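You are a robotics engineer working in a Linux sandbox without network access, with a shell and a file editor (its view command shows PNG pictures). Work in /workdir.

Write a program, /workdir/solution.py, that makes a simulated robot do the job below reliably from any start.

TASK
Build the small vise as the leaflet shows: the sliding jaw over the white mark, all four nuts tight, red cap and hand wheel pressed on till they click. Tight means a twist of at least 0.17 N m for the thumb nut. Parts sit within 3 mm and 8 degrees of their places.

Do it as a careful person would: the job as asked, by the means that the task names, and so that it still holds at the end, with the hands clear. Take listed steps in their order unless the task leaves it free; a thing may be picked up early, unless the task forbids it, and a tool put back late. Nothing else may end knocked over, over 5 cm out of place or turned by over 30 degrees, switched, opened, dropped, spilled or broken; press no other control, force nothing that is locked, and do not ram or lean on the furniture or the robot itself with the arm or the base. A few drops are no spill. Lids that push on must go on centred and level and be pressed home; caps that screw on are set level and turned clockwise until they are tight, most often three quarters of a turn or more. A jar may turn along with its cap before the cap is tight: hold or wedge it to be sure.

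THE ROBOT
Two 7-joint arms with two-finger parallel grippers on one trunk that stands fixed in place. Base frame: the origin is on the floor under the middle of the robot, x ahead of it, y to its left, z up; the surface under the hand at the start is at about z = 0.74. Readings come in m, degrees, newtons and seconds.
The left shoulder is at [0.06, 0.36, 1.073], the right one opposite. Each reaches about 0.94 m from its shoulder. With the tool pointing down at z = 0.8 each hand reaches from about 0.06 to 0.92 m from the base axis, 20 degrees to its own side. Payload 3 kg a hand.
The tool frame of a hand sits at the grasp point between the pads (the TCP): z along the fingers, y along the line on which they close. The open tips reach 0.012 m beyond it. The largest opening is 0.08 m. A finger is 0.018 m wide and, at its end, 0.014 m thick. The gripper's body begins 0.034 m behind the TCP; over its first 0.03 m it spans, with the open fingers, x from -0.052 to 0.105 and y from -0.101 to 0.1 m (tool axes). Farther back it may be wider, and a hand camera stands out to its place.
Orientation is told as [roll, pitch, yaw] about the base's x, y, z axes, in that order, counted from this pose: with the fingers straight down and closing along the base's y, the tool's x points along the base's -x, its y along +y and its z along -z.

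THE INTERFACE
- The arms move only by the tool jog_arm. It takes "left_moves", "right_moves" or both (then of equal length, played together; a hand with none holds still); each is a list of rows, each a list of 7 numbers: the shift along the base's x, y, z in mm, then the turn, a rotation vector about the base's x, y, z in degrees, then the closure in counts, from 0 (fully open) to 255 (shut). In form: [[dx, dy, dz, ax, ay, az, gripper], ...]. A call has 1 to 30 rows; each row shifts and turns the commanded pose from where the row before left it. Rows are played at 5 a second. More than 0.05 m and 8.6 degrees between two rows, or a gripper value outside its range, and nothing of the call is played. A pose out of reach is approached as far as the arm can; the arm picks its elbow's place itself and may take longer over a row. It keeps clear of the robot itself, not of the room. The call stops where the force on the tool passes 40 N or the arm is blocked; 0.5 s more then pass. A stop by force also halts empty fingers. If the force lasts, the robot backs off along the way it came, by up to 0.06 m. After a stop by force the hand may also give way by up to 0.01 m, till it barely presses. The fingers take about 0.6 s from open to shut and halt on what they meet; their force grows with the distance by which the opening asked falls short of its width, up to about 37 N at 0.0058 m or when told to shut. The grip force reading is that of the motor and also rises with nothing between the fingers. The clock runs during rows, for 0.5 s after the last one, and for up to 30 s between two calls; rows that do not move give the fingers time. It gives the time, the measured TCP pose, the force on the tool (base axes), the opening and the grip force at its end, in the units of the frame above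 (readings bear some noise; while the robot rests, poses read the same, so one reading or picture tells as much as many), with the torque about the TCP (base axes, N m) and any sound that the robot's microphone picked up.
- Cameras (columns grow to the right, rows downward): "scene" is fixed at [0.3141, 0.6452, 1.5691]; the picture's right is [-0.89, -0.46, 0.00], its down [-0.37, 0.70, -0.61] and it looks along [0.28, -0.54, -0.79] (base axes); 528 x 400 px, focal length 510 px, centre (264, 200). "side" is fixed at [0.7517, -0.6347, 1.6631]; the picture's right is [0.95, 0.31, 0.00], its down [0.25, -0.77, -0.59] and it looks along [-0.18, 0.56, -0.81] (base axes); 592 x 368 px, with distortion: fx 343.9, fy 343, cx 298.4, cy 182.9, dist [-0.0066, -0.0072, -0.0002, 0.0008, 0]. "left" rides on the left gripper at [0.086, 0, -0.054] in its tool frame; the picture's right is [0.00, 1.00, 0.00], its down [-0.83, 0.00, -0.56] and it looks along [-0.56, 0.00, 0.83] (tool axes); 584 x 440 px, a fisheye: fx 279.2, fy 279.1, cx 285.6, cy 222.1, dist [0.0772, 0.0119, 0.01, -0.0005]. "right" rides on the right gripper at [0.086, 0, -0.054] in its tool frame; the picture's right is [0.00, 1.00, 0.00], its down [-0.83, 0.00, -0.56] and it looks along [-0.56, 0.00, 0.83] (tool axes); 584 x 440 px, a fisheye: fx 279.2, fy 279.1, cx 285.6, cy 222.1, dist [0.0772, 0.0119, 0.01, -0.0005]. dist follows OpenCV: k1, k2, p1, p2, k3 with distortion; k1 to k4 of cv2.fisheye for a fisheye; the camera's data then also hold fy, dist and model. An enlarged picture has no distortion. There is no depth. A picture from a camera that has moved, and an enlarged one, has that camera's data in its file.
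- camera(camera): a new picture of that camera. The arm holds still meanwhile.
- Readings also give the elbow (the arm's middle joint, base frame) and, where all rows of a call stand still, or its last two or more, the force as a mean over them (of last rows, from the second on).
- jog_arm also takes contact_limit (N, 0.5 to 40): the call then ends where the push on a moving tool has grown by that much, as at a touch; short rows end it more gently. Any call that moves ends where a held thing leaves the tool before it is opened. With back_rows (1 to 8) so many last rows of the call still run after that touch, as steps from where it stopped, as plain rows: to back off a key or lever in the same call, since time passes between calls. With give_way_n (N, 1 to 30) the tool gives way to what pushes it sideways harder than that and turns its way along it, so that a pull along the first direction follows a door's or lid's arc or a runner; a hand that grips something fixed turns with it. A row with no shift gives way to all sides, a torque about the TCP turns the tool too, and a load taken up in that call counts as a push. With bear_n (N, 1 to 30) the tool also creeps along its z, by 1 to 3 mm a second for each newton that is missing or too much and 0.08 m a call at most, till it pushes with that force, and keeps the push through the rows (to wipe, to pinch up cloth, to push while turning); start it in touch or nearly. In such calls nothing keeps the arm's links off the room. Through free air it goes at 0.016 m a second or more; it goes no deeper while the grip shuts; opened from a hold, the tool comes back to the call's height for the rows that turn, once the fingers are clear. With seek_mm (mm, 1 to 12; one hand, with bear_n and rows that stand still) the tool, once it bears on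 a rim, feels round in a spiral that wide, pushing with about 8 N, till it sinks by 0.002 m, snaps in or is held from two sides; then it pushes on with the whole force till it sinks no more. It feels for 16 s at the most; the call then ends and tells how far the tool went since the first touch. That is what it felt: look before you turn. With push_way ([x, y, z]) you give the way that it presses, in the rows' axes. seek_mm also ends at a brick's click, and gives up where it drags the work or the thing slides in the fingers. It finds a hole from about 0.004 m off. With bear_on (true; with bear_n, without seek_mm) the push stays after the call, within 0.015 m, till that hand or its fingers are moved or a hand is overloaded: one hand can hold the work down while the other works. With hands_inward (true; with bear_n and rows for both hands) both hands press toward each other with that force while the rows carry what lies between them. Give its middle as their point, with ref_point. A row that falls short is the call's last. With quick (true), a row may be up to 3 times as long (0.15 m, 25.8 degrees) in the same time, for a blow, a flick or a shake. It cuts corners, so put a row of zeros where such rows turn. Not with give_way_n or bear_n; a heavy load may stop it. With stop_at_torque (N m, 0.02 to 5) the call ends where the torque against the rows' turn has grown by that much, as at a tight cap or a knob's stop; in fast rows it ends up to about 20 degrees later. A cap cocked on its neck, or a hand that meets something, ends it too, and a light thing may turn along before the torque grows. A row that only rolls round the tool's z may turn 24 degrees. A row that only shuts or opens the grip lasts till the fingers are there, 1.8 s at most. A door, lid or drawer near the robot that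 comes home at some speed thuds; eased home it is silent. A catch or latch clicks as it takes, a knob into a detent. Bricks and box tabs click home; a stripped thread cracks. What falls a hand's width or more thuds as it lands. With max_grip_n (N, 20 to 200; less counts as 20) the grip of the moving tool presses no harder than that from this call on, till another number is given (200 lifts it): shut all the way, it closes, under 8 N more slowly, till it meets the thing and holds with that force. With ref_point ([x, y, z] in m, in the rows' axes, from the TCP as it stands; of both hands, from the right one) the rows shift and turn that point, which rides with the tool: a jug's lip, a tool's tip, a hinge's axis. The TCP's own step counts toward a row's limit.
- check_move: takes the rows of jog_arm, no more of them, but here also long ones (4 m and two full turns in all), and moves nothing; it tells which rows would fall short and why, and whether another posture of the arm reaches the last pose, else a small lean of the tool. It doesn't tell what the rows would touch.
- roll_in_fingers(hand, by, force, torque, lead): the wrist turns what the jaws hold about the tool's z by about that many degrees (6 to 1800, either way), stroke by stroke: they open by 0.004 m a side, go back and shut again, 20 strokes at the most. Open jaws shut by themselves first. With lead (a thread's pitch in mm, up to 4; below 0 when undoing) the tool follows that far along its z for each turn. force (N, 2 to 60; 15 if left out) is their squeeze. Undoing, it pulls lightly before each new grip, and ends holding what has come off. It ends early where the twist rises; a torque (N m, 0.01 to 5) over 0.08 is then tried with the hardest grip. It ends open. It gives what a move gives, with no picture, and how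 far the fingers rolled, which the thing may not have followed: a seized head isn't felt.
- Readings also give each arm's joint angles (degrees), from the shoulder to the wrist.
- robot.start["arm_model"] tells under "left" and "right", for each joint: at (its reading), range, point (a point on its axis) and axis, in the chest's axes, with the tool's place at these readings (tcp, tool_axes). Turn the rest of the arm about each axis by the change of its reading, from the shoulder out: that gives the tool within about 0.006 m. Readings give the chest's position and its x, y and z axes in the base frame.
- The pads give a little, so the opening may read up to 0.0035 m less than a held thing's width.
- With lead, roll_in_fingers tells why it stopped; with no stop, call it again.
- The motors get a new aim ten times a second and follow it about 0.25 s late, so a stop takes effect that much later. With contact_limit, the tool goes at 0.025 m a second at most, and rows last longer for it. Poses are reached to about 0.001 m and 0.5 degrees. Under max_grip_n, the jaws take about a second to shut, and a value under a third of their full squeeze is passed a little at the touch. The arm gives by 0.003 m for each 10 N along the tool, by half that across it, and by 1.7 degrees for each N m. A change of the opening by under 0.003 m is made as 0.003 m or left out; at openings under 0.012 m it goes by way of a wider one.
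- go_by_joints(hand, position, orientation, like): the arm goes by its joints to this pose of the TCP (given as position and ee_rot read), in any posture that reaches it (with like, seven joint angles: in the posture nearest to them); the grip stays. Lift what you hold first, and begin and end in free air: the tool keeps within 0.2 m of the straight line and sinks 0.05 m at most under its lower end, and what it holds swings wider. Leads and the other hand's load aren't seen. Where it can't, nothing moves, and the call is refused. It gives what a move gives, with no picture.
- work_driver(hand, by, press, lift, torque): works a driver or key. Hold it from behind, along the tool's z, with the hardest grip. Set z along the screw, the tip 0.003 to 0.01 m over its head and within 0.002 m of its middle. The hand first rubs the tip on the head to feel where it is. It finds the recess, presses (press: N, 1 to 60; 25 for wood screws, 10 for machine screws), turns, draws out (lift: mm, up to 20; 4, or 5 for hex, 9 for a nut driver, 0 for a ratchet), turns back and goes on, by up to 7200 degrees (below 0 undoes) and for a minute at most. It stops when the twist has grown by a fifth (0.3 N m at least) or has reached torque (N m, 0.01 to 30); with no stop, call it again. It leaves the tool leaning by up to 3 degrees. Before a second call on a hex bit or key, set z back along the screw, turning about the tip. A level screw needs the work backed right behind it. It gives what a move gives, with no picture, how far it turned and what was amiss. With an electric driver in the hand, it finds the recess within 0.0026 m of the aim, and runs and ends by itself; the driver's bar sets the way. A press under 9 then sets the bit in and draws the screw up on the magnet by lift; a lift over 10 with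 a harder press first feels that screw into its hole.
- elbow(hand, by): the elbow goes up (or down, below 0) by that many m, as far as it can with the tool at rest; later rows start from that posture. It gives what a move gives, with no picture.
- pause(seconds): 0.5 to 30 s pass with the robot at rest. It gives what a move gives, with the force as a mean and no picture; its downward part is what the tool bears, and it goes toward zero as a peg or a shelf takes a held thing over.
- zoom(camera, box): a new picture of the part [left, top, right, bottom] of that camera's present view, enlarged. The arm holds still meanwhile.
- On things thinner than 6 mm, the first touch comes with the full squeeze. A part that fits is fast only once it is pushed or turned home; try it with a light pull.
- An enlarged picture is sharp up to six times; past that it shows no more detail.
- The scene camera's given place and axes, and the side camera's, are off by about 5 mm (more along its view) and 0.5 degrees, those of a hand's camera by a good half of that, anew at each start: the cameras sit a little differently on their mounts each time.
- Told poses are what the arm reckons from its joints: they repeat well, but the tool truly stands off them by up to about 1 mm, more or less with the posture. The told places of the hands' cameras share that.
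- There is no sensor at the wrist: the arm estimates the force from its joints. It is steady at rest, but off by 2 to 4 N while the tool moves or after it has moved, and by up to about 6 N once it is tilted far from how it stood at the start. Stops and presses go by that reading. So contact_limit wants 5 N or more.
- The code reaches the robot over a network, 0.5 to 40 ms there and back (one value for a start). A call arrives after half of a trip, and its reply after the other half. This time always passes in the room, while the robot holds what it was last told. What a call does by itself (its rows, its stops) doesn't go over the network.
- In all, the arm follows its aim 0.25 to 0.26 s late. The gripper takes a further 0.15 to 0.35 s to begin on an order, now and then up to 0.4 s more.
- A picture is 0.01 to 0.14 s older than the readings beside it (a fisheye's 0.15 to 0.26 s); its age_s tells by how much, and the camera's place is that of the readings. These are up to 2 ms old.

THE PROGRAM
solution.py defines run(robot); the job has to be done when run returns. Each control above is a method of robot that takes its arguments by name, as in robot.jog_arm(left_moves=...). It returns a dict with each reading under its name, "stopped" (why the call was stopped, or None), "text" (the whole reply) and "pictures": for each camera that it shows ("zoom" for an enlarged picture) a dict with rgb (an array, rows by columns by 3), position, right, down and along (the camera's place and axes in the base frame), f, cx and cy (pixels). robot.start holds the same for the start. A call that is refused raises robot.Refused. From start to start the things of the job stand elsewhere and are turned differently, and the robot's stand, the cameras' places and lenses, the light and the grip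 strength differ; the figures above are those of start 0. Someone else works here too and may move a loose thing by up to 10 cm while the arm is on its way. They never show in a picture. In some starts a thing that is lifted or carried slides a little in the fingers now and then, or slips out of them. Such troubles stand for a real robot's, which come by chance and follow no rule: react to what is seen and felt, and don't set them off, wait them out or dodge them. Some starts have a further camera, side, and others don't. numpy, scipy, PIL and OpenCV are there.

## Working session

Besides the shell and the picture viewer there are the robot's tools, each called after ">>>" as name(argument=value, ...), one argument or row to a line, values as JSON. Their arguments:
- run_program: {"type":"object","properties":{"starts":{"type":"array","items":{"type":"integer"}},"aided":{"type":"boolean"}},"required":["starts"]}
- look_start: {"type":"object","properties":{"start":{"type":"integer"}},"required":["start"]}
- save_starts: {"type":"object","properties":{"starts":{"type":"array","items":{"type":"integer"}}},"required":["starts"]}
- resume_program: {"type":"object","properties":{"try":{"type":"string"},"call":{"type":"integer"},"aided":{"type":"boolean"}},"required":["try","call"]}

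Start 0 reads:
time: 0.0
left_position: [0.6143, 0.2003, 1.0964]
left_ee_rot: [0.0, 0.0, 0.0]
left_wrist_force: [0.0, 0.0, 0.0]
left_wrist_torque: [0.0, 0.0, 0.0]
left_finger_gap: 0.08
left_grasp_force: 0.0
left_joint angles: [11.2, 4.0, 5.0, 109.8, -0.4, 66.3, 16.4]
left_elbow: [0.1611, 0.3329, 1.3821]
right_position: [0.4712, -0.2988, 1.0423]
right_ee_rot: [0.0, 0.0, 0.0]
right_wrist_force: [0.0, 0.0, 0.0]
right_wrist_torque: [0.0, 0.0, 0.0]
right_finger_gap: 0.08
right_grasp_force: 0.1
right_joint angles: [3.7, -21.0, 4.6, 145.3, 2.0, 55.6, 6.9]
right_elbow: [0.0232, -0.3559, 1.397]
chest position: [0.0001, 0.0, 1.0731]
chest axes: [[1.0, 0.0004, 0.0], [-0.0004, 1.0, 0.0], [0.0, 0.0, 1.0]]
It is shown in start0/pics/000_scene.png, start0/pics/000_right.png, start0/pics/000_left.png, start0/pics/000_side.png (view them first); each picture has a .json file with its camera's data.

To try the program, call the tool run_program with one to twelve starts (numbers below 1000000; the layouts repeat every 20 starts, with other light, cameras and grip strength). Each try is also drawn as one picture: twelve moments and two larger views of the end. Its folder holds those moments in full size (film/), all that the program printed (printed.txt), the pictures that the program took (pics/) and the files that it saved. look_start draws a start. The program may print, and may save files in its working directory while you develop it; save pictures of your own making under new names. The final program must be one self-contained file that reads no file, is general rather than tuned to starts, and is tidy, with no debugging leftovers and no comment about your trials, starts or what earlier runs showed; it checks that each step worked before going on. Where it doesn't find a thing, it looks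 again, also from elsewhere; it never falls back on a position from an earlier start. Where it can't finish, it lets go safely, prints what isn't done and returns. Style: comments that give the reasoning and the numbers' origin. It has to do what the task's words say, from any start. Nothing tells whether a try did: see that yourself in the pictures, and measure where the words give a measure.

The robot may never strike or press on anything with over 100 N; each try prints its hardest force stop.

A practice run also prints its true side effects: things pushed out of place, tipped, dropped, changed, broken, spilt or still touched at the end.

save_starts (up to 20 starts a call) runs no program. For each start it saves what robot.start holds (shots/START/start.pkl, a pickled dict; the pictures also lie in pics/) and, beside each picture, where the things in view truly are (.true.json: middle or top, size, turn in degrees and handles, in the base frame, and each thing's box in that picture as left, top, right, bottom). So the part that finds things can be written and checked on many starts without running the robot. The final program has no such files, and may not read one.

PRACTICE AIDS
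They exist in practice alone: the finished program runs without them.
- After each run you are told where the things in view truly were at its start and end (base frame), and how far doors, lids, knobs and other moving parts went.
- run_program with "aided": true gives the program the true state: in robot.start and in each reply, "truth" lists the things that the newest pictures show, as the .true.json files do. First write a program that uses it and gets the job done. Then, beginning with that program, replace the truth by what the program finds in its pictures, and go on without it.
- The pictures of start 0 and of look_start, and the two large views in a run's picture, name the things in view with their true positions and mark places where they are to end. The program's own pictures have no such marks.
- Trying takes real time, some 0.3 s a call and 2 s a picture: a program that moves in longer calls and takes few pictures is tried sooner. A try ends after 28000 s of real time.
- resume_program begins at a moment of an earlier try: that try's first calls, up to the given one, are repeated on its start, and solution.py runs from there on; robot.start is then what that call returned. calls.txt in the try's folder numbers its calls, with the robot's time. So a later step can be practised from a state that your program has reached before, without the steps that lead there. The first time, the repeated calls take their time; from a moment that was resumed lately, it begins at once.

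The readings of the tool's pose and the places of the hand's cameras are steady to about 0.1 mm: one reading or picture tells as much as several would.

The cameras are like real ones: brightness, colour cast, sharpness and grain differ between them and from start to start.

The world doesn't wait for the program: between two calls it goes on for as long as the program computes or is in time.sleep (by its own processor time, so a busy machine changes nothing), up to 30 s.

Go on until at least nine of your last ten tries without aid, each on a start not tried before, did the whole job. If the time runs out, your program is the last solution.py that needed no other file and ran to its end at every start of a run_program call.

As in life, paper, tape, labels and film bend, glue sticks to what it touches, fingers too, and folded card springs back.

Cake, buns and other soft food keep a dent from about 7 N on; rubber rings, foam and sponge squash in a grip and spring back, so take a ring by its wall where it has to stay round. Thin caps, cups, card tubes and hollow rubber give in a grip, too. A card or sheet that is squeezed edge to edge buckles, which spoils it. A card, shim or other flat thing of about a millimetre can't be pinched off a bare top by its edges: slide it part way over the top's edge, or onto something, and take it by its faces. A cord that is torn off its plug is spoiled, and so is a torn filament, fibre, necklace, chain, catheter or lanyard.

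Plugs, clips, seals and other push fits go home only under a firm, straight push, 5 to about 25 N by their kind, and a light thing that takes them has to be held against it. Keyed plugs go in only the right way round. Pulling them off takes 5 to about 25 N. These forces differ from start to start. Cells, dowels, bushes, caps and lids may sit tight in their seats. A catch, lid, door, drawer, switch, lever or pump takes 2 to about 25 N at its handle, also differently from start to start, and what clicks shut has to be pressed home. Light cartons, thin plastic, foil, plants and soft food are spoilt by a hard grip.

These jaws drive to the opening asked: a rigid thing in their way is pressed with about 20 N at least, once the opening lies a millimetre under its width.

```bash
cd /workdir; ls -laR . | head -50; cat start0/pics/*.json; nproc; free -g; python3 -V; pip list 2>/dev/null
```

```text
.:
total 16
drwxr-xr-x  4 agent agent 4096 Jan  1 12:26 .
drwxr-xr-x 22 root  root  4096 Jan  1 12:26 ..
drwxr-xr-x  2 agent agent 4096 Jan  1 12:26 pics
drwxr-xr-x  3 agent agent 4096 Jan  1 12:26 start0

./pics:
total 8
drwxr-xr-x 2 agent agent 4096 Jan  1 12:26 .
drwxr-xr-x 4 agent agent 4096 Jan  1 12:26 ..

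./start0:
total 12
drwxr-xr-x 3 agent agent 4096 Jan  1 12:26 .
drwxr-xr-x 4 agent agent 4096 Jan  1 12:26 ..
drwxr-xr-x 2 agent agent 4096 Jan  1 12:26 pics

./start0/pics:
total 1452
drwxr-xr-x 2 agent agent   4096 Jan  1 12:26 .
drwxr-xr-x 3 agent agent   4096 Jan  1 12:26 ..
-rw-r--r-- 1 agent agent    269 Jan  1  1970 000_left.json
-rw-r--r-- 1 agent agent 400133 Jan  1  1970 000_left.png
-rw-r--r-- 1 agent agent    267 Jan  1  1970 000_right.json
-rw-r--r-- 1 agent agent 412979 Jan  1  1970 000_right.png
-rw-r--r-- 1 agent agent    199 Jan  1  1970 000_scene.json
-rw-r--r-- 1 agent agent 332376 Jan  1  1970 000_scene.png
-rw-r--r-- 1 agent agent    277 Jan  1  1970 000_side.json
-rw-r--r-- 1 agent agent 307722 Jan  1  1970 000_side.png
{"position": [0.5284, 0.2006, 1.1498], "right": [-0.0025, 1.0, -0.0009], "down": [0.8275, 0.0025, 0.5616], "along": [0.5616, 0.0007, -0.8275], "f": 279.2, "cx": 285.6, "cy": 222.1, "fy": 279.1, "dist": [0.0772, 0.0119, 0.01, -0.0005], "model": "fisheye", "age_s": 0.21}{"position": [0.3853, -0.2986, 1.0966], "right": [-0.002, 1.0, -0.0009], "down": [0.8271, 0.002, 0.562], "along": [0.562, 0.0004, -0.8271], "f": 279.2, "cx": 285.6, "cy": 222.1, "fy": 279.1, "dist": [0.0772, 0.0119, 0.01, -0.0005], "model": "fisheye", "age_s": 0.226}{"position": [0.3141, 0.6452, 1.5691], "right": [-0.8865, -0.4628, 0.0], "down": [-0.3655, 0.7001, -0.6134], "along": [0.2839, -0.5438, -0.7898], "f": 509.8, "cx": 264.0, "cy": 200.0, "age_s": 0.121}{"position": [0.7517, -0.6347, 1.6631], "right": [0.9516, 0.3075, 0.0], "down": [0.2484, -0.7689, -0.5892], "along": [-0.1812, 0.5606, -0.808], "f": 343.9, "cx": 298.4, "cy": 182.9, "fy": 343.0, "dist": [-0.0066, -0.0072, -0.0002, 0.0008, 0], "model": "radial", "age_s": 0.096}2
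               total        used        free      shared  buff/cache   available
Mem:               3           0           3           0           0           3
Swap:              0           0           0
Python 3.13.15
```

View /workdir/start0/pics/000_scene.png

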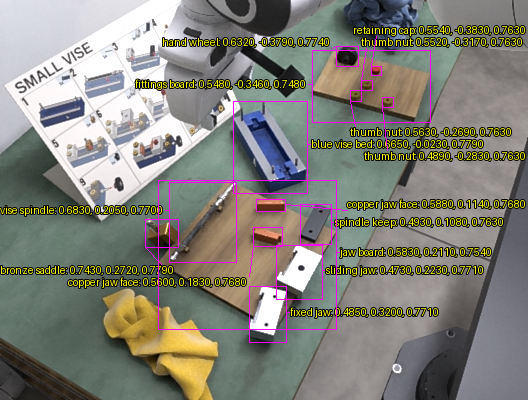

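View /workdir/start0/pics/000_right.png

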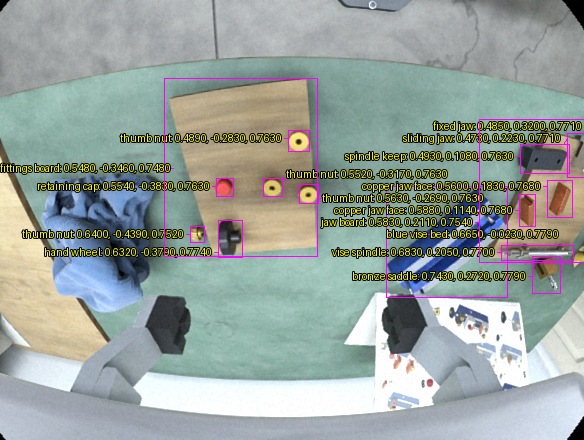

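View /workdir/start0/pics/000_left.png

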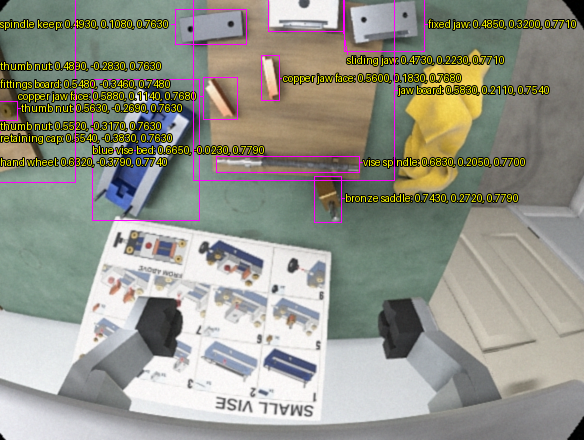

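View /workdir/start0/pics/000_side.png

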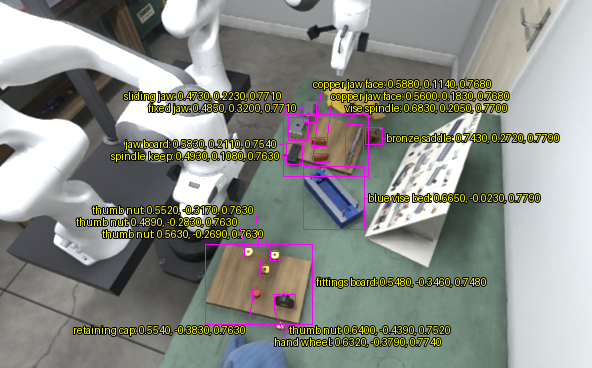

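>>> save_starts(
  starts=[0,1,2,3,4,5,6,7,8,9,10,11,12,13,14,15,16,17,18,19],
)

```text
shots/0: start.pkl, pics/000_scene.true.json, pics/000_right.true.json, pics/000_left.true.json, pics/000_side.true.json
shots/1: start.pkl, pics/000_scene.true.json, pics/000_right.true.json, pics/000_left.true.json, pics/000_side.true.json
shots/2: start.pkl, pics/000_scene.true.json, pics/000_right.true.json, pics/000_left.true.json, pics/000_side.true.json
shots/3: start.pkl, pics/000_scene.true.json, pics/000_right.true.json, pics/000_left.true.json, pics/000_side.true.json
shots/4: start.pkl, pics/000_scene.true.json, pics/000_right.true.json, pics/000_left.true.json, pics/000_side.true.json
shots/5: start.pkl, pics/000_scene.true.json, pics/000_right.true.json, pics/000_left.true.json, pics/000_side.true.json
shots/6: start.pkl, pics/000_scene.true.json, pics/000_right.true.json, pics/000_left.true.json, pics/000_side.true.json
shots/7: start.pkl, pics/000_scene.true.json, pics/000_right.true.json, pics/000_left.true.json, pics/000_side.true.json
shots/8: start.pkl, pics/000_scene.true.json, pics/000_right.true.json, pics/000_left.true.json, pics/000_side.true.json
shots/9: start.pkl, pics/000_scene.true.json, pics/000_right.true.json, pics/000_left.true.json, pics/000_side.true.json
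shots/10: start.pkl, pics/000_scene.true.json, pics/000_right.true.json, pics/000_left.true.json, pics/000_side.true.json
shots/11: start.pkl, pics/000_scene.true.json, pics/000_right.true.json, pics/000_left.true.json, pics/000_side.true.json
shots/12: start.pkl, pics/000_scene.true.json, pics/000_right.true.json, pics/000_left.true.json, pics/000_side.true.json
shots/13: start.pkl, pics/000_scene.true.json, pics/000_right.true.json, pics/000_left.true.json, pics/000_side.true.json
shots/14: start.pkl, pics/000_scene.true.json, pics/000_right.true.json, pics/000_left.true.json, pics/000_side.true.json
shots/15: start.pkl, pics/000_scene.true.json, pics/000_right.true.json, pics/000_left.true.json, pics/000_side.true.json
shots/16: start.pkl, pics/000_scene.true.json, pics/000_right.true.json, pics/000_left.true.json, pics/000_side.true.json
shots/17: start.pkl, pics/000_scene.true.json, pics/000_right.true.json, pics/000_left.true.json, pics/000_side.true.json
shots/18: start.pkl, pics/000_scene.true.json, pics/000_right.true.json, pics/000_left.true.json, pics/000_side.true.json
shots/19: start.pkl, pics/000_scene.true.json, pics/000_right.true.json, pics/000_left.true.json, pics/000_side.true.json
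```

```bash
cd /workdir; cat > solution.py <<'E'
import numpy as np
from PIL import Image
def run(robot):
    s=robot.start
    for k,v in s.items():
        if k!='pictures': print(k, v)
    r=robot.zoom(camera='left', box=[70,210,340,430])
    print({k:v for k,v in r.items() if k!='pictures'})
    print({k:v for k,v in r['pictures']['zoom'].items() if k!='rgb'})
    r=robot.zoom(camera='scene', box=[0,0,240,230])
    r=robot.zoom(camera='scene', box=[140,90,350,350])
    r=robot.zoom(camera='left', box=[90,70,210,220])
E
python3 -c "
import cv2, scipy, numpy; print(cv2.__version__, scipy.__version__, numpy.__version__)"; which gcc g++ cc; python3 -c "import torch"; python3 -c "import matplotlib"; python3 -c "import sklearn";python3 -c "import numba"
```

```text
4.12.0 1.16.1 2.3.5which: no gcc in (/usr/local/sbin:/usr/local/bin:/usr/sbin:/usr/bin:/sbin:/bin)
which: no g++ in (/usr/local/sbin:/usr/local/bin:/usr/sbin:/usr/bin:/sbin:/bin)
which: no cc in (/usr/local/sbin:/usr/local/bin:/usr/sbin:/usr/bin:/sbin:/bin)
Traceback (most recent call last):
  File "<string>", line 1, in <module>
    import torch
ModuleNotFoundError: No module named 'torch'
Traceback (most recent call last):
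  File "<string>", line 1, in <module>
    import matplotlib
ModuleNotFoundError: No module named 'matplotlib'
Traceback (most recent call last):
  File "<string>", line 1, in <module>
    import sklearn
ModuleNotFoundError: No module named 'sklearn'
Traceback (most recent call last):
  File "<string>", line 1, in <module>
    import numba
ModuleNotFoundError: No module named 'numba'
```

>>> run_program(
  starts=[0],
  aided=true,
)

```text
start 0: the program ran to its end; ended at 0 s after 4 calls; force stops 0; side effects: none; picture: runs/002_start0/film.png
truly, at the start (base frame, m): blue vise bed middle [0.665, -0.023, 0.779], turned 142.0 degrees; vise spindle middle [0.683, 0.205, 0.77], turned 176.0 degrees; bronze saddle middle [0.743, 0.272, 0.779], turned 113.0 degrees; fixed jaw middle [0.485, 0.32, 0.771], turned 12.0 degrees; sliding jaw middle [0.473, 0.223, 0.771], turned 179.0 degrees; spindle keep middle [0.493, 0.108, 0.763], turned -178.0 degrees; copper jaw face middle [0.56, 0.183, 0.768], turned 100.0 degrees; copper jaw face middle [0.588, 0.114, 0.768], turned -61.0 degrees; thumb nut middle [0.563, -0.269, 0.763], turned 17.0 degrees; thumb nut middle [0.64, -0.439, 0.752], turned 9.0 degrees; thumb nut middle [0.489, -0.283, 0.763], turned 95.0 degrees; thumb nut middle [0.552, -0.317, 0.763], turned 67.0 degrees; retaining cap middle [0.554, -0.383, 0.763], turned 175.0 degrees; hand wheel middle [0.632, -0.379, 0.774], turned -71.0 degrees; fittings board middle [0.548, -0.346, 0.748], turned -84.0 degrees; jaw board middle [0.583, 0.211, 0.754], turned -93.0 degrees
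truly, at the end (base frame, m): blue vise bed middle [0.665, -0.023, 0.779], turned 142.0 degrees; vise spindle middle [0.683, 0.205, 0.77], turned 176.0 degrees; bronze saddle middle [0.743, 0.272, 0.779], turned 113.0 degrees; fixed jaw middle [0.485, 0.32, 0.771], turned 12.0 degrees; sliding jaw middle [0.473, 0.223, 0.771], turned 179.0 degrees; spindle keep middle [0.493, 0.108, 0.763], turned -178.0 degrees; copper jaw face middle [0.56, 0.183, 0.768], turned 100.0 degrees; copper jaw face middle [0.588, 0.114, 0.768], turned -61.0 degrees; thumb nut middle [0.563, -0.269, 0.763], turned 17.0 degrees; thumb nut middle [0.64, -0.439, 0.752], turned 9.0 degrees; thumb nut middle [0.489, -0.283, 0.763], turned 95.0 degrees; thumb nut middle [0.552, -0.317, 0.763], turned 67.0 degrees; retaining cap middle [0.554, -0.383, 0.763], turned 175.0 degrees; hand wheel middle [0.632, -0.379, 0.774], turned -71.0 degrees; fittings board middle [0.548, -0.346, 0.748], turned -84.0 degrees; jaw board middle [0.583, 0.211, 0.754], turned -93.0 degrees
ntre': [0.665, -0.023, 0.779], 'size': [0.2, 0.084, 0.079], 'yaw': 142.0, 'tilt': 0, 'foot_top_z': [0.74, 0.819]}, {'name': 'vise spindle', 'centre': [0.683, 0.205, 0.77], 'size': [0.02, 0.02, 0.21], 'yaw': 176.0, 'tilt': 90, 'foot_top_z': [0.76, 0.78]}, {'name': 'bronze saddle', 'centre': [0.743, 0.272, 0.779], 'size': [0.026, 0.043, 0.066], 'yaw': 113.0, 'tilt': 26, 'foot_top_z': [0.739, 0.818]}, {'name': 'fixed jaw', 'centre': [0.485, 0.32, 0.771], 'size': [0.042, 0.08, 0.03], 'yaw': 12.0, 'tilt': 0, 'foot_top_z': [0.756, 0.786]}, {'name': 'sliding jaw', 'centre': [0.473, 0.223, 0.771], 'size': [0.05, 0.08, 0.03], 'yaw': 179.0, 'tilt': 0, 'foot_top_z': [0.756, 0.786]}, {'name': 'spindle keep', 'centre': [0.493, 0.108, 0.763],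 'size': [0.032, 0.08, 0.014], 'yaw': -178.0, 'tilt': 0, 'foot_top_z': [0.756, 0.77]}, {'name': 'copper jaw face', 'centre': [0.56, 0.183, 0.768], 'size': [0.012, 0.056, 0.024], 'yaw': 100.0, 'tilt': 0, 'foot_top_z': [0.756, 0.78]}, {'name': 'copper jaw face', 'centre': [0.588, 0.114, 0.768], 'size': [0.012, 0.056, 0.024], 'yaw': -61.0, 'tilt': 0, 'foot_top_z': [0.756, 0.78]}, {'name': 'thumb nut', 'centre': [0.563, -0.269, 0.763], 'size': [0.025, 0.024, 0.015], 'yaw': 17.0, 'tilt': 0, 'foot_top_z': [0.756, 0.771]}, {'name': 'thumb nut', 'centre': [0.64, -0.439, 0.752], 'size': [0.025, 0.024, 0.015], 'yaw': 9.0, 'tilt': 90, 'foot_top_z': [0.736, 0.767]}, {'name': 'thumb nut', 'centre': [0.489, -0.283, 0.763], 'size': [0.025, 0.024, 0.015], 'yaw': 95.0, 'tilt': 0, 'foot_top_z': [0.756, 0.771]}, {'name': 'thumb nut', 'centre': [0.552, -0.317, 0.763], 'size': [0.025, 0.024, 0.015], 'yaw': 67.0, 'tilt': 0, 'foot_top_z': [0.756, 0.771]}, {'name': 'retaining cap', 'centre': [0.554, -0.383, 0.763], 'size': [0.022, 0.022, 0.014], 'yaw': 175.0, 'tilt': 0, 'foot_top_z': [0.756, 0.77]}, {'name': 'hand wheel', 'centre': [0.632, -0.379, 0.774], 'size': [0.054, 0.054, 0.026], 'yaw': -71.0, 'tilt': 90, 'foot_top_z': [0.747, 0.801]}, {'name': 'fittings board', 'centre': [0.548, -0.346, 0.748], 'size': [0.17, 0.25, 0.016], 'yaw': -84.0, 'tilt': 0, 'foot_top_z': [0.74, 0.756]}, {'name': 'jaw board', 'centre': [0.583, 0.211, 0.754], 'size': [0.23, 0.25, 0.029], 'yaw': -93.0, 'tilt': 0, 'foot_top_z': [0.74, 0.769]}]}
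{'position': array([0.5285, 0.2004, 1.1498]), 'right': array([-0.0023,  1.    , -0.001 ]), 'down': array([0.8274, 0.0024, 0.5617]), 'along': array([ 5.617e-01,  4.000e-04, -8.274e-01]), 'f': 447.8, 'cx': 481.2, 'cy': 71.0, 'age_s': 0.204}
```

```bash
cd /workdir; ls -R runs; cat runs/002_start0/printed.txt | cut -c1-2500; cat shots/0/pics/000_left.true.json | head -c 1500
```

```text
runs:
002_start0

runs/002_start0:
calls.txt
film
film.png
pics
printed.txt
solution.py

runs/002_start0/film:
00_0s.png
01_0s.png
02_0s.png
03_0s.png
04_0s.png
05_0s.png
06_0s.png
07_0s.png
08_0s.png
09_0s.png
10_0s.png
11_0s.png

runs/002_start0/pics:
000_left.json
000_left.png
000_right.json
000_right.png
000_scene.json
000_scene.png
000_side.json
000_side.png
001_zoom.json
001_zoom.png
002_zoom.json
002_zoom.png
003_zoom.json
003_zoom.png
004_zoom.json
004_zoom.png
stopped None
text time: 0.0
left_position: [0.6143, 0.2003, 1.0964]
left_ee_rot: [0.0, 0.0, 0.0]
left_wrist_force: [0.0, 0.0, 0.0]
left_wrist_torque: [0.0, 0.0, 0.0]
left_finger_gap: 0.08
left_grasp_force: 0.0
left_joint angles: [11.2, 4.0, 5.0, 109.8, -0.4, 66.3, 16.4]
left_elbow: [0.1611, 0.3329, 1.3821]
right_position: [0.4712, -0.2988, 1.0423]
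right_ee_rot: [0.0, 0.0, 0.0]
right_wrist_force: [0.0, 0.0, 0.0]
right_wrist_torque: [0.0, 0.0, 0.0]
right_finger_gap: 0.08
right_grasp_force: 0.1
right_joint angles: [3.7, -21.0, 4.6, 145.3, 2.0, 55.6, 6.9]
right_elbow: [0.0232, -0.3559, 1.397]
chest position: [0.0001, 0.0, 1.0731]
chest axes: [[1.0, 0.0004, 0.0], [-0.0004, 1.0, 0.0], [0.0, 0.0, 1.0]]
time 0.0
left_position [0.6143, 0.2003, 1.0964]
left_ee_rot [0.0, 0.0, 0.0]
left_wrist_force [0.0, 0.0, 0.0]
left_wrist_torque [0.0, 0.0, 0.0]
left_finger_gap 0.08
left_grasp_force 0.0
left_joint angles [11.2, 4.0, 5.0, 109.8, -0.4, 66.3, 16.4]
left_elbow [0.1611, 0.3329, 1.3821]
right_position [0.4712, -0.2988, 1.0423]
right_ee_rot [0.0, 0.0, 0.0]
right_wrist_force [0.0, 0.0, 0.0]
right_wrist_torque [0.0, 0.0, 0.0]
right_finger_gap 0.08
right_grasp_force 0.1
right_joint angles [3.7, -21.0, 4.6, 145.3, 2.0, 55.6, 6.9]
right_elbow [0.0232, -0.3559, 1.397]
chest position [0.0001, 0.0, 1.0731]
chest axes [[1.0, 0.0004, 0.0], [-0.0004, 1.0, 0.0], [0.0, 0.0, 1.0]]
truth [{'name': 'blue vise bed', 'centre': [0.665, -0.023, 0.779], 'size': [0.2, 0.084, 0.079], 'yaw': 142.0, 'tilt': 0, 'foot_top_z': [0.74, 0.819]}, {'name': 'vise spindle', 'centre': [0.683, 0.205, 0.77], 'size': [0.02, 0.02, 0.21], 'yaw': 176.0, 'tilt': 90, 'foot_top_z': [0.76, 0.78]}, {'name': 'bronze saddle', 'centre': [0.743, 0.272, 0.779], 'size': [0.026, 0.043, 0.066], 'yaw': 113.0, 'tilt': 26, 'foot_top_z': [0.739, 0.818]}, {'name': 'fixed jaw', 'centre': [0.485, 0.32, 0.771], 'size': [0.042, 0.08, 0.03], 'yaw': 12.0, 'tilt': 0, 'foot_top_z': [0.756, 0.786]}, {'name': 'sliding jaw', 'centre': [0.473, 0.223, 0.771], 'size': [0.05, 0.08, 0.03], 'yaw': 179.0, 'tilt': 0, 'foot_top_z': [0.756, 0.786]}, {'name': 'spindle keep', 'centre': [0.493, 0.108, 0.763], 'size':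 [0.032, 0.08, 0.014], 'yaw': -178.0, 'tilt': 0, 'foot_top_z': [0.756, 0.77]}, {'name': 'copper jaw face', 'centre': [0.56, 0.183, 0.768], 'size': [0.012, 0.056, 0.024], 'yaw': 100.0, 'tilt': 0, 'foot_top_z': [0.756, 0.78]}, {'name': 'copper jaw face', 'centre': [0.588, 0.114, 0.768], 'size': [0.012, 0.056, 0.024], 'yaw': -61.0, 'tilt': 0, 'foot_top_z': [0.756, 0.78]}, {'name': 'thumb nut', 'centre': [0.563, -0.269, 0.763], 'size': [0.025, 0.024, 0.015], 'yaw': 17.0, 'tilt': 0, 'foot_top_z': [0.756, 0.771]}, {'name': 'thumb nut', 'centre': [0.64, -0.439, 0.752], 'size': [0.025, 0.024, 0.015], 'yaw': 9.0, 'tilt': 90, 'foot_top_z': [0.736, 0.767]}, {'name': 'thumb nut', 'centre': [0.489, -0.283, 0.763], 'size': [0.025, 0.024, 0.015], 'yaw': 95.0, 'tilt': 0, 'foot_top_z': [0.756, 0.771]}, {'name': 'thumb nut', 'centre': [0.552, -0.317, 0.763], 'size': [0.025, 0.024, 0.015], 'yaw': 67.0, 'tilt': 0, 'foot_top_z': [0.756, 0.771]}, {'name': 'retaining cap', 'centre': [0.554, -0.383, 0.763], 'size': [0.022, 0.022, 0.014], 'yaw': 175.0, 'tilt': 0, 'foot_top_z': [0.756, 0.77]}, {'name': 'hand wheel', 'centre': [0.632, -0.379, 0.774], 'size': [0.054, 0.054, 0.026], 'yaw': -71.0, 'tilt': 90, 'foot_top_z': [0.747, 0.801]}, {'name': 'fittings board', 'centre': [0.548, -0.346, 0.748], 'size': [0.17, 0.25, 0.016], 'yaw': -84.0, 'tilt': 0, 'foot_top_z': [0.74, 0.756]}, {'name': 'jaw board', 'centre': [0.583, 0.211, 0.754], 'size': [0.23, 0.25, 0.029], 'yaw': -93.0, 'tilt': 0, 'foot_top_z': [0.74, 0.769]}]
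arm_model {'left': {'at': [11.23, 4.0, 5.02, 109.76, -0.4, 66.25, 16.42], 'range': [[-164.0, 164.0], [-99.0, 99.0], [-164.0, 164.0], [6.0, 174.0], [-164.0, 164.0], [-33.0, 179.0], [-209.0, 119.0]], 'point': [[0.06, 0.36, 0.0], [0.06, 0.36, 0.0], [0.0816, 0.3557, 0.3152], [0.1606, 0.3327, 0.3095], [0.5299, 0.2246, 0.2304], [0.5299, 0.2246, 0.2304], [0.6143, 0.1998, 0.1234]], 'axis': [[0.0, 0.0, -1.0], [0.1948, 0.9808, 0.0], [-0.0685, 0.0136, -0.9976], [0.2796, 0.9601, -0.0061], [-0.8781, 0.2583, 0.4027], [0.2823, 0.9593, 0.0003], [-0.0001, -0.0002, 1.0]], 'slides': [False, False, False, False, False, False, False], 'tcp': [0.6143, 0.1998, 0.0234], 'tool_axes': [[-1.0, -0.0004, -0.0001], [-0.0004, 1.0, 0.0002], [0.0001, 0.0002, -1.0]]}, 'right': {'at': [3.73, -21.05, 4.56, 145.33, 2.0, 55.64, 6.86], 'range': [[-164.0, 164.0], [-99.0, 99.0], [-164.0, 164.0], [6.0, 174.0], [-164.0, 164.0], [-33.0, 179.0], [-209.0, 119.0]], 'point': [[0.06, -0.36, 0.0], [0.06, -0.36, 0.0], [-0.0533, -0.3674, 0.2949], [0.0229, -0.3558, 0.3245], [0.3836, -0.3095, 0.176], [0.3836, -0.3095, 0.176], [0.471, -0.299, 0.069]], 'axis': [[0.0, 0.0, 1.0], [-0.065, 0.9979, 0.0], [-0.3584, -0.0233, 0.9333], [-0.1389, 0.9899, -0.0286], [0.8199, 0.0988, -0.5639], [-0.1195, 0.9928, 0.0002], [0.0005, 0.0002, -1.0]], 'slides': [False, False, False, False, False, False, False], 'tcp': [0.4711, -0.299, -0.031], 'tool_axes': [[-1.0, -0.0001, -0.0005], [-0.0001, 1.0, 0.0002], [0.0005, 0.0002, -1.0]]}}
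{'stopped': None, 'text': '1.60 times; it has an f, cx and cy of its own', '1.60 times; it has an f, cx and cy of its own': '', 'truth': [{'name': 'blue vise bed', 'centre': [0.665, -0.023, 0.779], 'size': [0.2, 0.084, 0.079], 'yaw': 142.0, 'tilt': 0, 'foot_top_z': [0.74, 0.819]}, {'name': 'vise spindle', 'centre': [0.683, 0.205, 0.77], 'size': [0.02, 0.02, 0.21], 'yaw': 176.0, 'tilt': 90, 'foot_top_z': [0.76, 0.78]}, {'name': 'bronze saddle', 'centre': [0.743, 0.272, 0.779], 'size': [0.026, 0.043, 0.066], 'yaw': 113.0, 'tilt': 26, 'foot_top_z': [0.739, 0.818]}, {'name': 'fixed jaw', 'centre': [0.485, 0.32, 0.771], 'size': [0.042, 0.08, 0.03], 'yaw': 12.0, 'tilt': 0, 'foot_top_z': [0.756, 0.786]}, {'name': 'sliding jaw', 'centre': [0.473, 0.223, 0.771], 'size': [0.05, 0.08, 0.03], 'yaw': 179.0, 'tilt': 0, 'foot_top_z': [0.756, 0.786]}, {'name': 'spindle keep', 'centre': [0.493, 0.108, 0.763], 'size': [0.032, 0.08, 0.014], 'yaw': -178.0, 'tilt': 0, 'foot_top_z': [0.756, 0.77]}, {'name': 'copper jaw face', 'centre': [0.56, 0.183, 0.768], 'size': [0.012, 0.056, 0.024], 'yaw': 100.0, 'tilt': 0, 'foot_top_z': [0.756, 0.78]}, {'name': 'copper jaw face', 'centre': [0.588, 0.114, 0.768], 'size': [0.012, 0.056, 0.024], 'yaw': -61.0, 'tilt': 0, 'foot_top_z': [0.756, 0.78]}, {'name': 'thumb nut', 'centre': [0.563, -0.269, 0.763], 'size': [0.025, 0.024, 0.015], 'yaw': 17.0, 'tilt': 0, 'foot_top_z': [0.756, 0.771]}, {'name': 'thumb nut', 'centre': [0.64, -0.439, 0.752], 'size': [0.025, 0.024, 0.015], 'yaw': 9.0, 'tilt': 90, 'foot_top_z': [0.736, 0.767]}, {'name': 'thumb nut', 'centre': [0.489, -0.283, 0.763], 'size': [0.025, 0.024, 0.015], 'yaw': 95.0, 'tilt': 0, 'foot_top_z': [0.756, 0.771]}, {'name': 'thumb nut', 'centre': [0.552, -0.317, 0.763], 'size': [0.025, 0.024, 0.015], 'yaw':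 67.0, 'tilt': 0, 'foot_top_z': [0.756, 0.771]}, {'name': 'retaining cap', 'centre': [0.554, -0.383, 0.763], 'size': [0.022, 0.022, 0.014], 'yaw': 175.0, 'tilt': 0, 'foot_top_z': [0.756, 0.77]}, {'name': 'hand wheel', 'centre': [0.632, -0.379, 0.774], 'size': [0.054, 0.054, 0.026], 'yaw': -71.0, 'tilt': 90, 'foot_top_z': [0.747, 0.801]}, {'name': 'fittings board', 'centre': [0.548, -0.346, 0.748], 'size': [0.17, 0.25, 0.016], 'yaw': -84.0, 'tilt': 0, 'foot_top_z': [0.74, 0.756]}, {'name': 'jaw board', 'centre': [0.583, 0.211, 0.754], 'size': [0.23, 0.25, 0.029], 'yaw': -93.0, 'tilt': 0, 'foot_top_z': [0.74, 0.769]}]}
{'position': array([0.5285, 0.2004, 1.1498]), 'right': array([-0.0023,  1.    , -0.001 ]), 'down': array([0.8274, 0.0024, 0.5617]), 'along': array([ 5.617e-01,  4.000e-04, -8.274e-01]), 'f': 447.8, 'cx': 481.2, 'cy': 71.0, 'age_s': 0.204}
{"time_s": 0.0, "things": [{"name": "blue vise bed", "centre": [0.665, -0.023, 0.779], "size": [0.2, 0.084, 0.079], "yaw": 142.0, "tilt": 0, "foot_top_z": [0.74, 0.819], "box": [92, 79, 199, 220]}, {"name": "vise spindle", "centre": [0.683, 0.205, 0.77], "size": [0.02, 0.02, 0.21], "yaw": 176.0, "tilt": 90, "foot_top_z": [0.76, 0.78], "box": [216, 156, 359, 172]}, {"name": "bronze saddle", "centre": [0.743, 0.272, 0.779], "size": [0.026, 0.043, 0.066], "yaw": 113.0, "tilt": 26, "foot_top_z": [0.739, 0.818], "box": [314, 176, 341, 222]}, {"name": "fixed jaw", "centre": [0.485, 0.32, 0.771], "size": [0.042, 0.08, 0.03], "yaw": 12.0, "tilt": 0, "foot_top_z": [0.756, 0.786], "box": [344, -7, 424, 51]}, {"name": "sliding jaw", "centre": [0.473, 0.223, 0.771], "size": [0.05, 0.08, 0.03], "yaw": 179.0, "tilt": 0, "foot_top_z": [0.756, 0.786], "box": [268, -17, 343, 31]}, {"name": "spindle keep", "centre": [0.493, 0.108, 0.763], "size":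 [0.032, 0.08, 0.014], "yaw": -178.0, "tilt": 0, "foot_top_z": [0.756, 0.77], "box": [175, 9, 246, 44]}, {"name": "copper jaw face", "centre": [0.56, 0.183, 0.768], "size": [0.012, 0.056, 0.024], "yaw": 100.0, "tilt": 0, "foot_top_z": [0.756, 0.78], "box": [261, 55, 279, 100]}, {"name": "copper jaw face", "centre": [0.588, 0.114, 0.768], "size": [0.012, 0.056, 0.024], "yaw": -61.0, "tilt": 0, "foot_top_z": [0.756, 0.78], "box": [203, 77, 237, 119]}, {"name": "thumb nut", "centre": [0.563, -0.269, 0.763], "size": [0.025, 0.024, 0.015], "yaw": 17.0, "til
```

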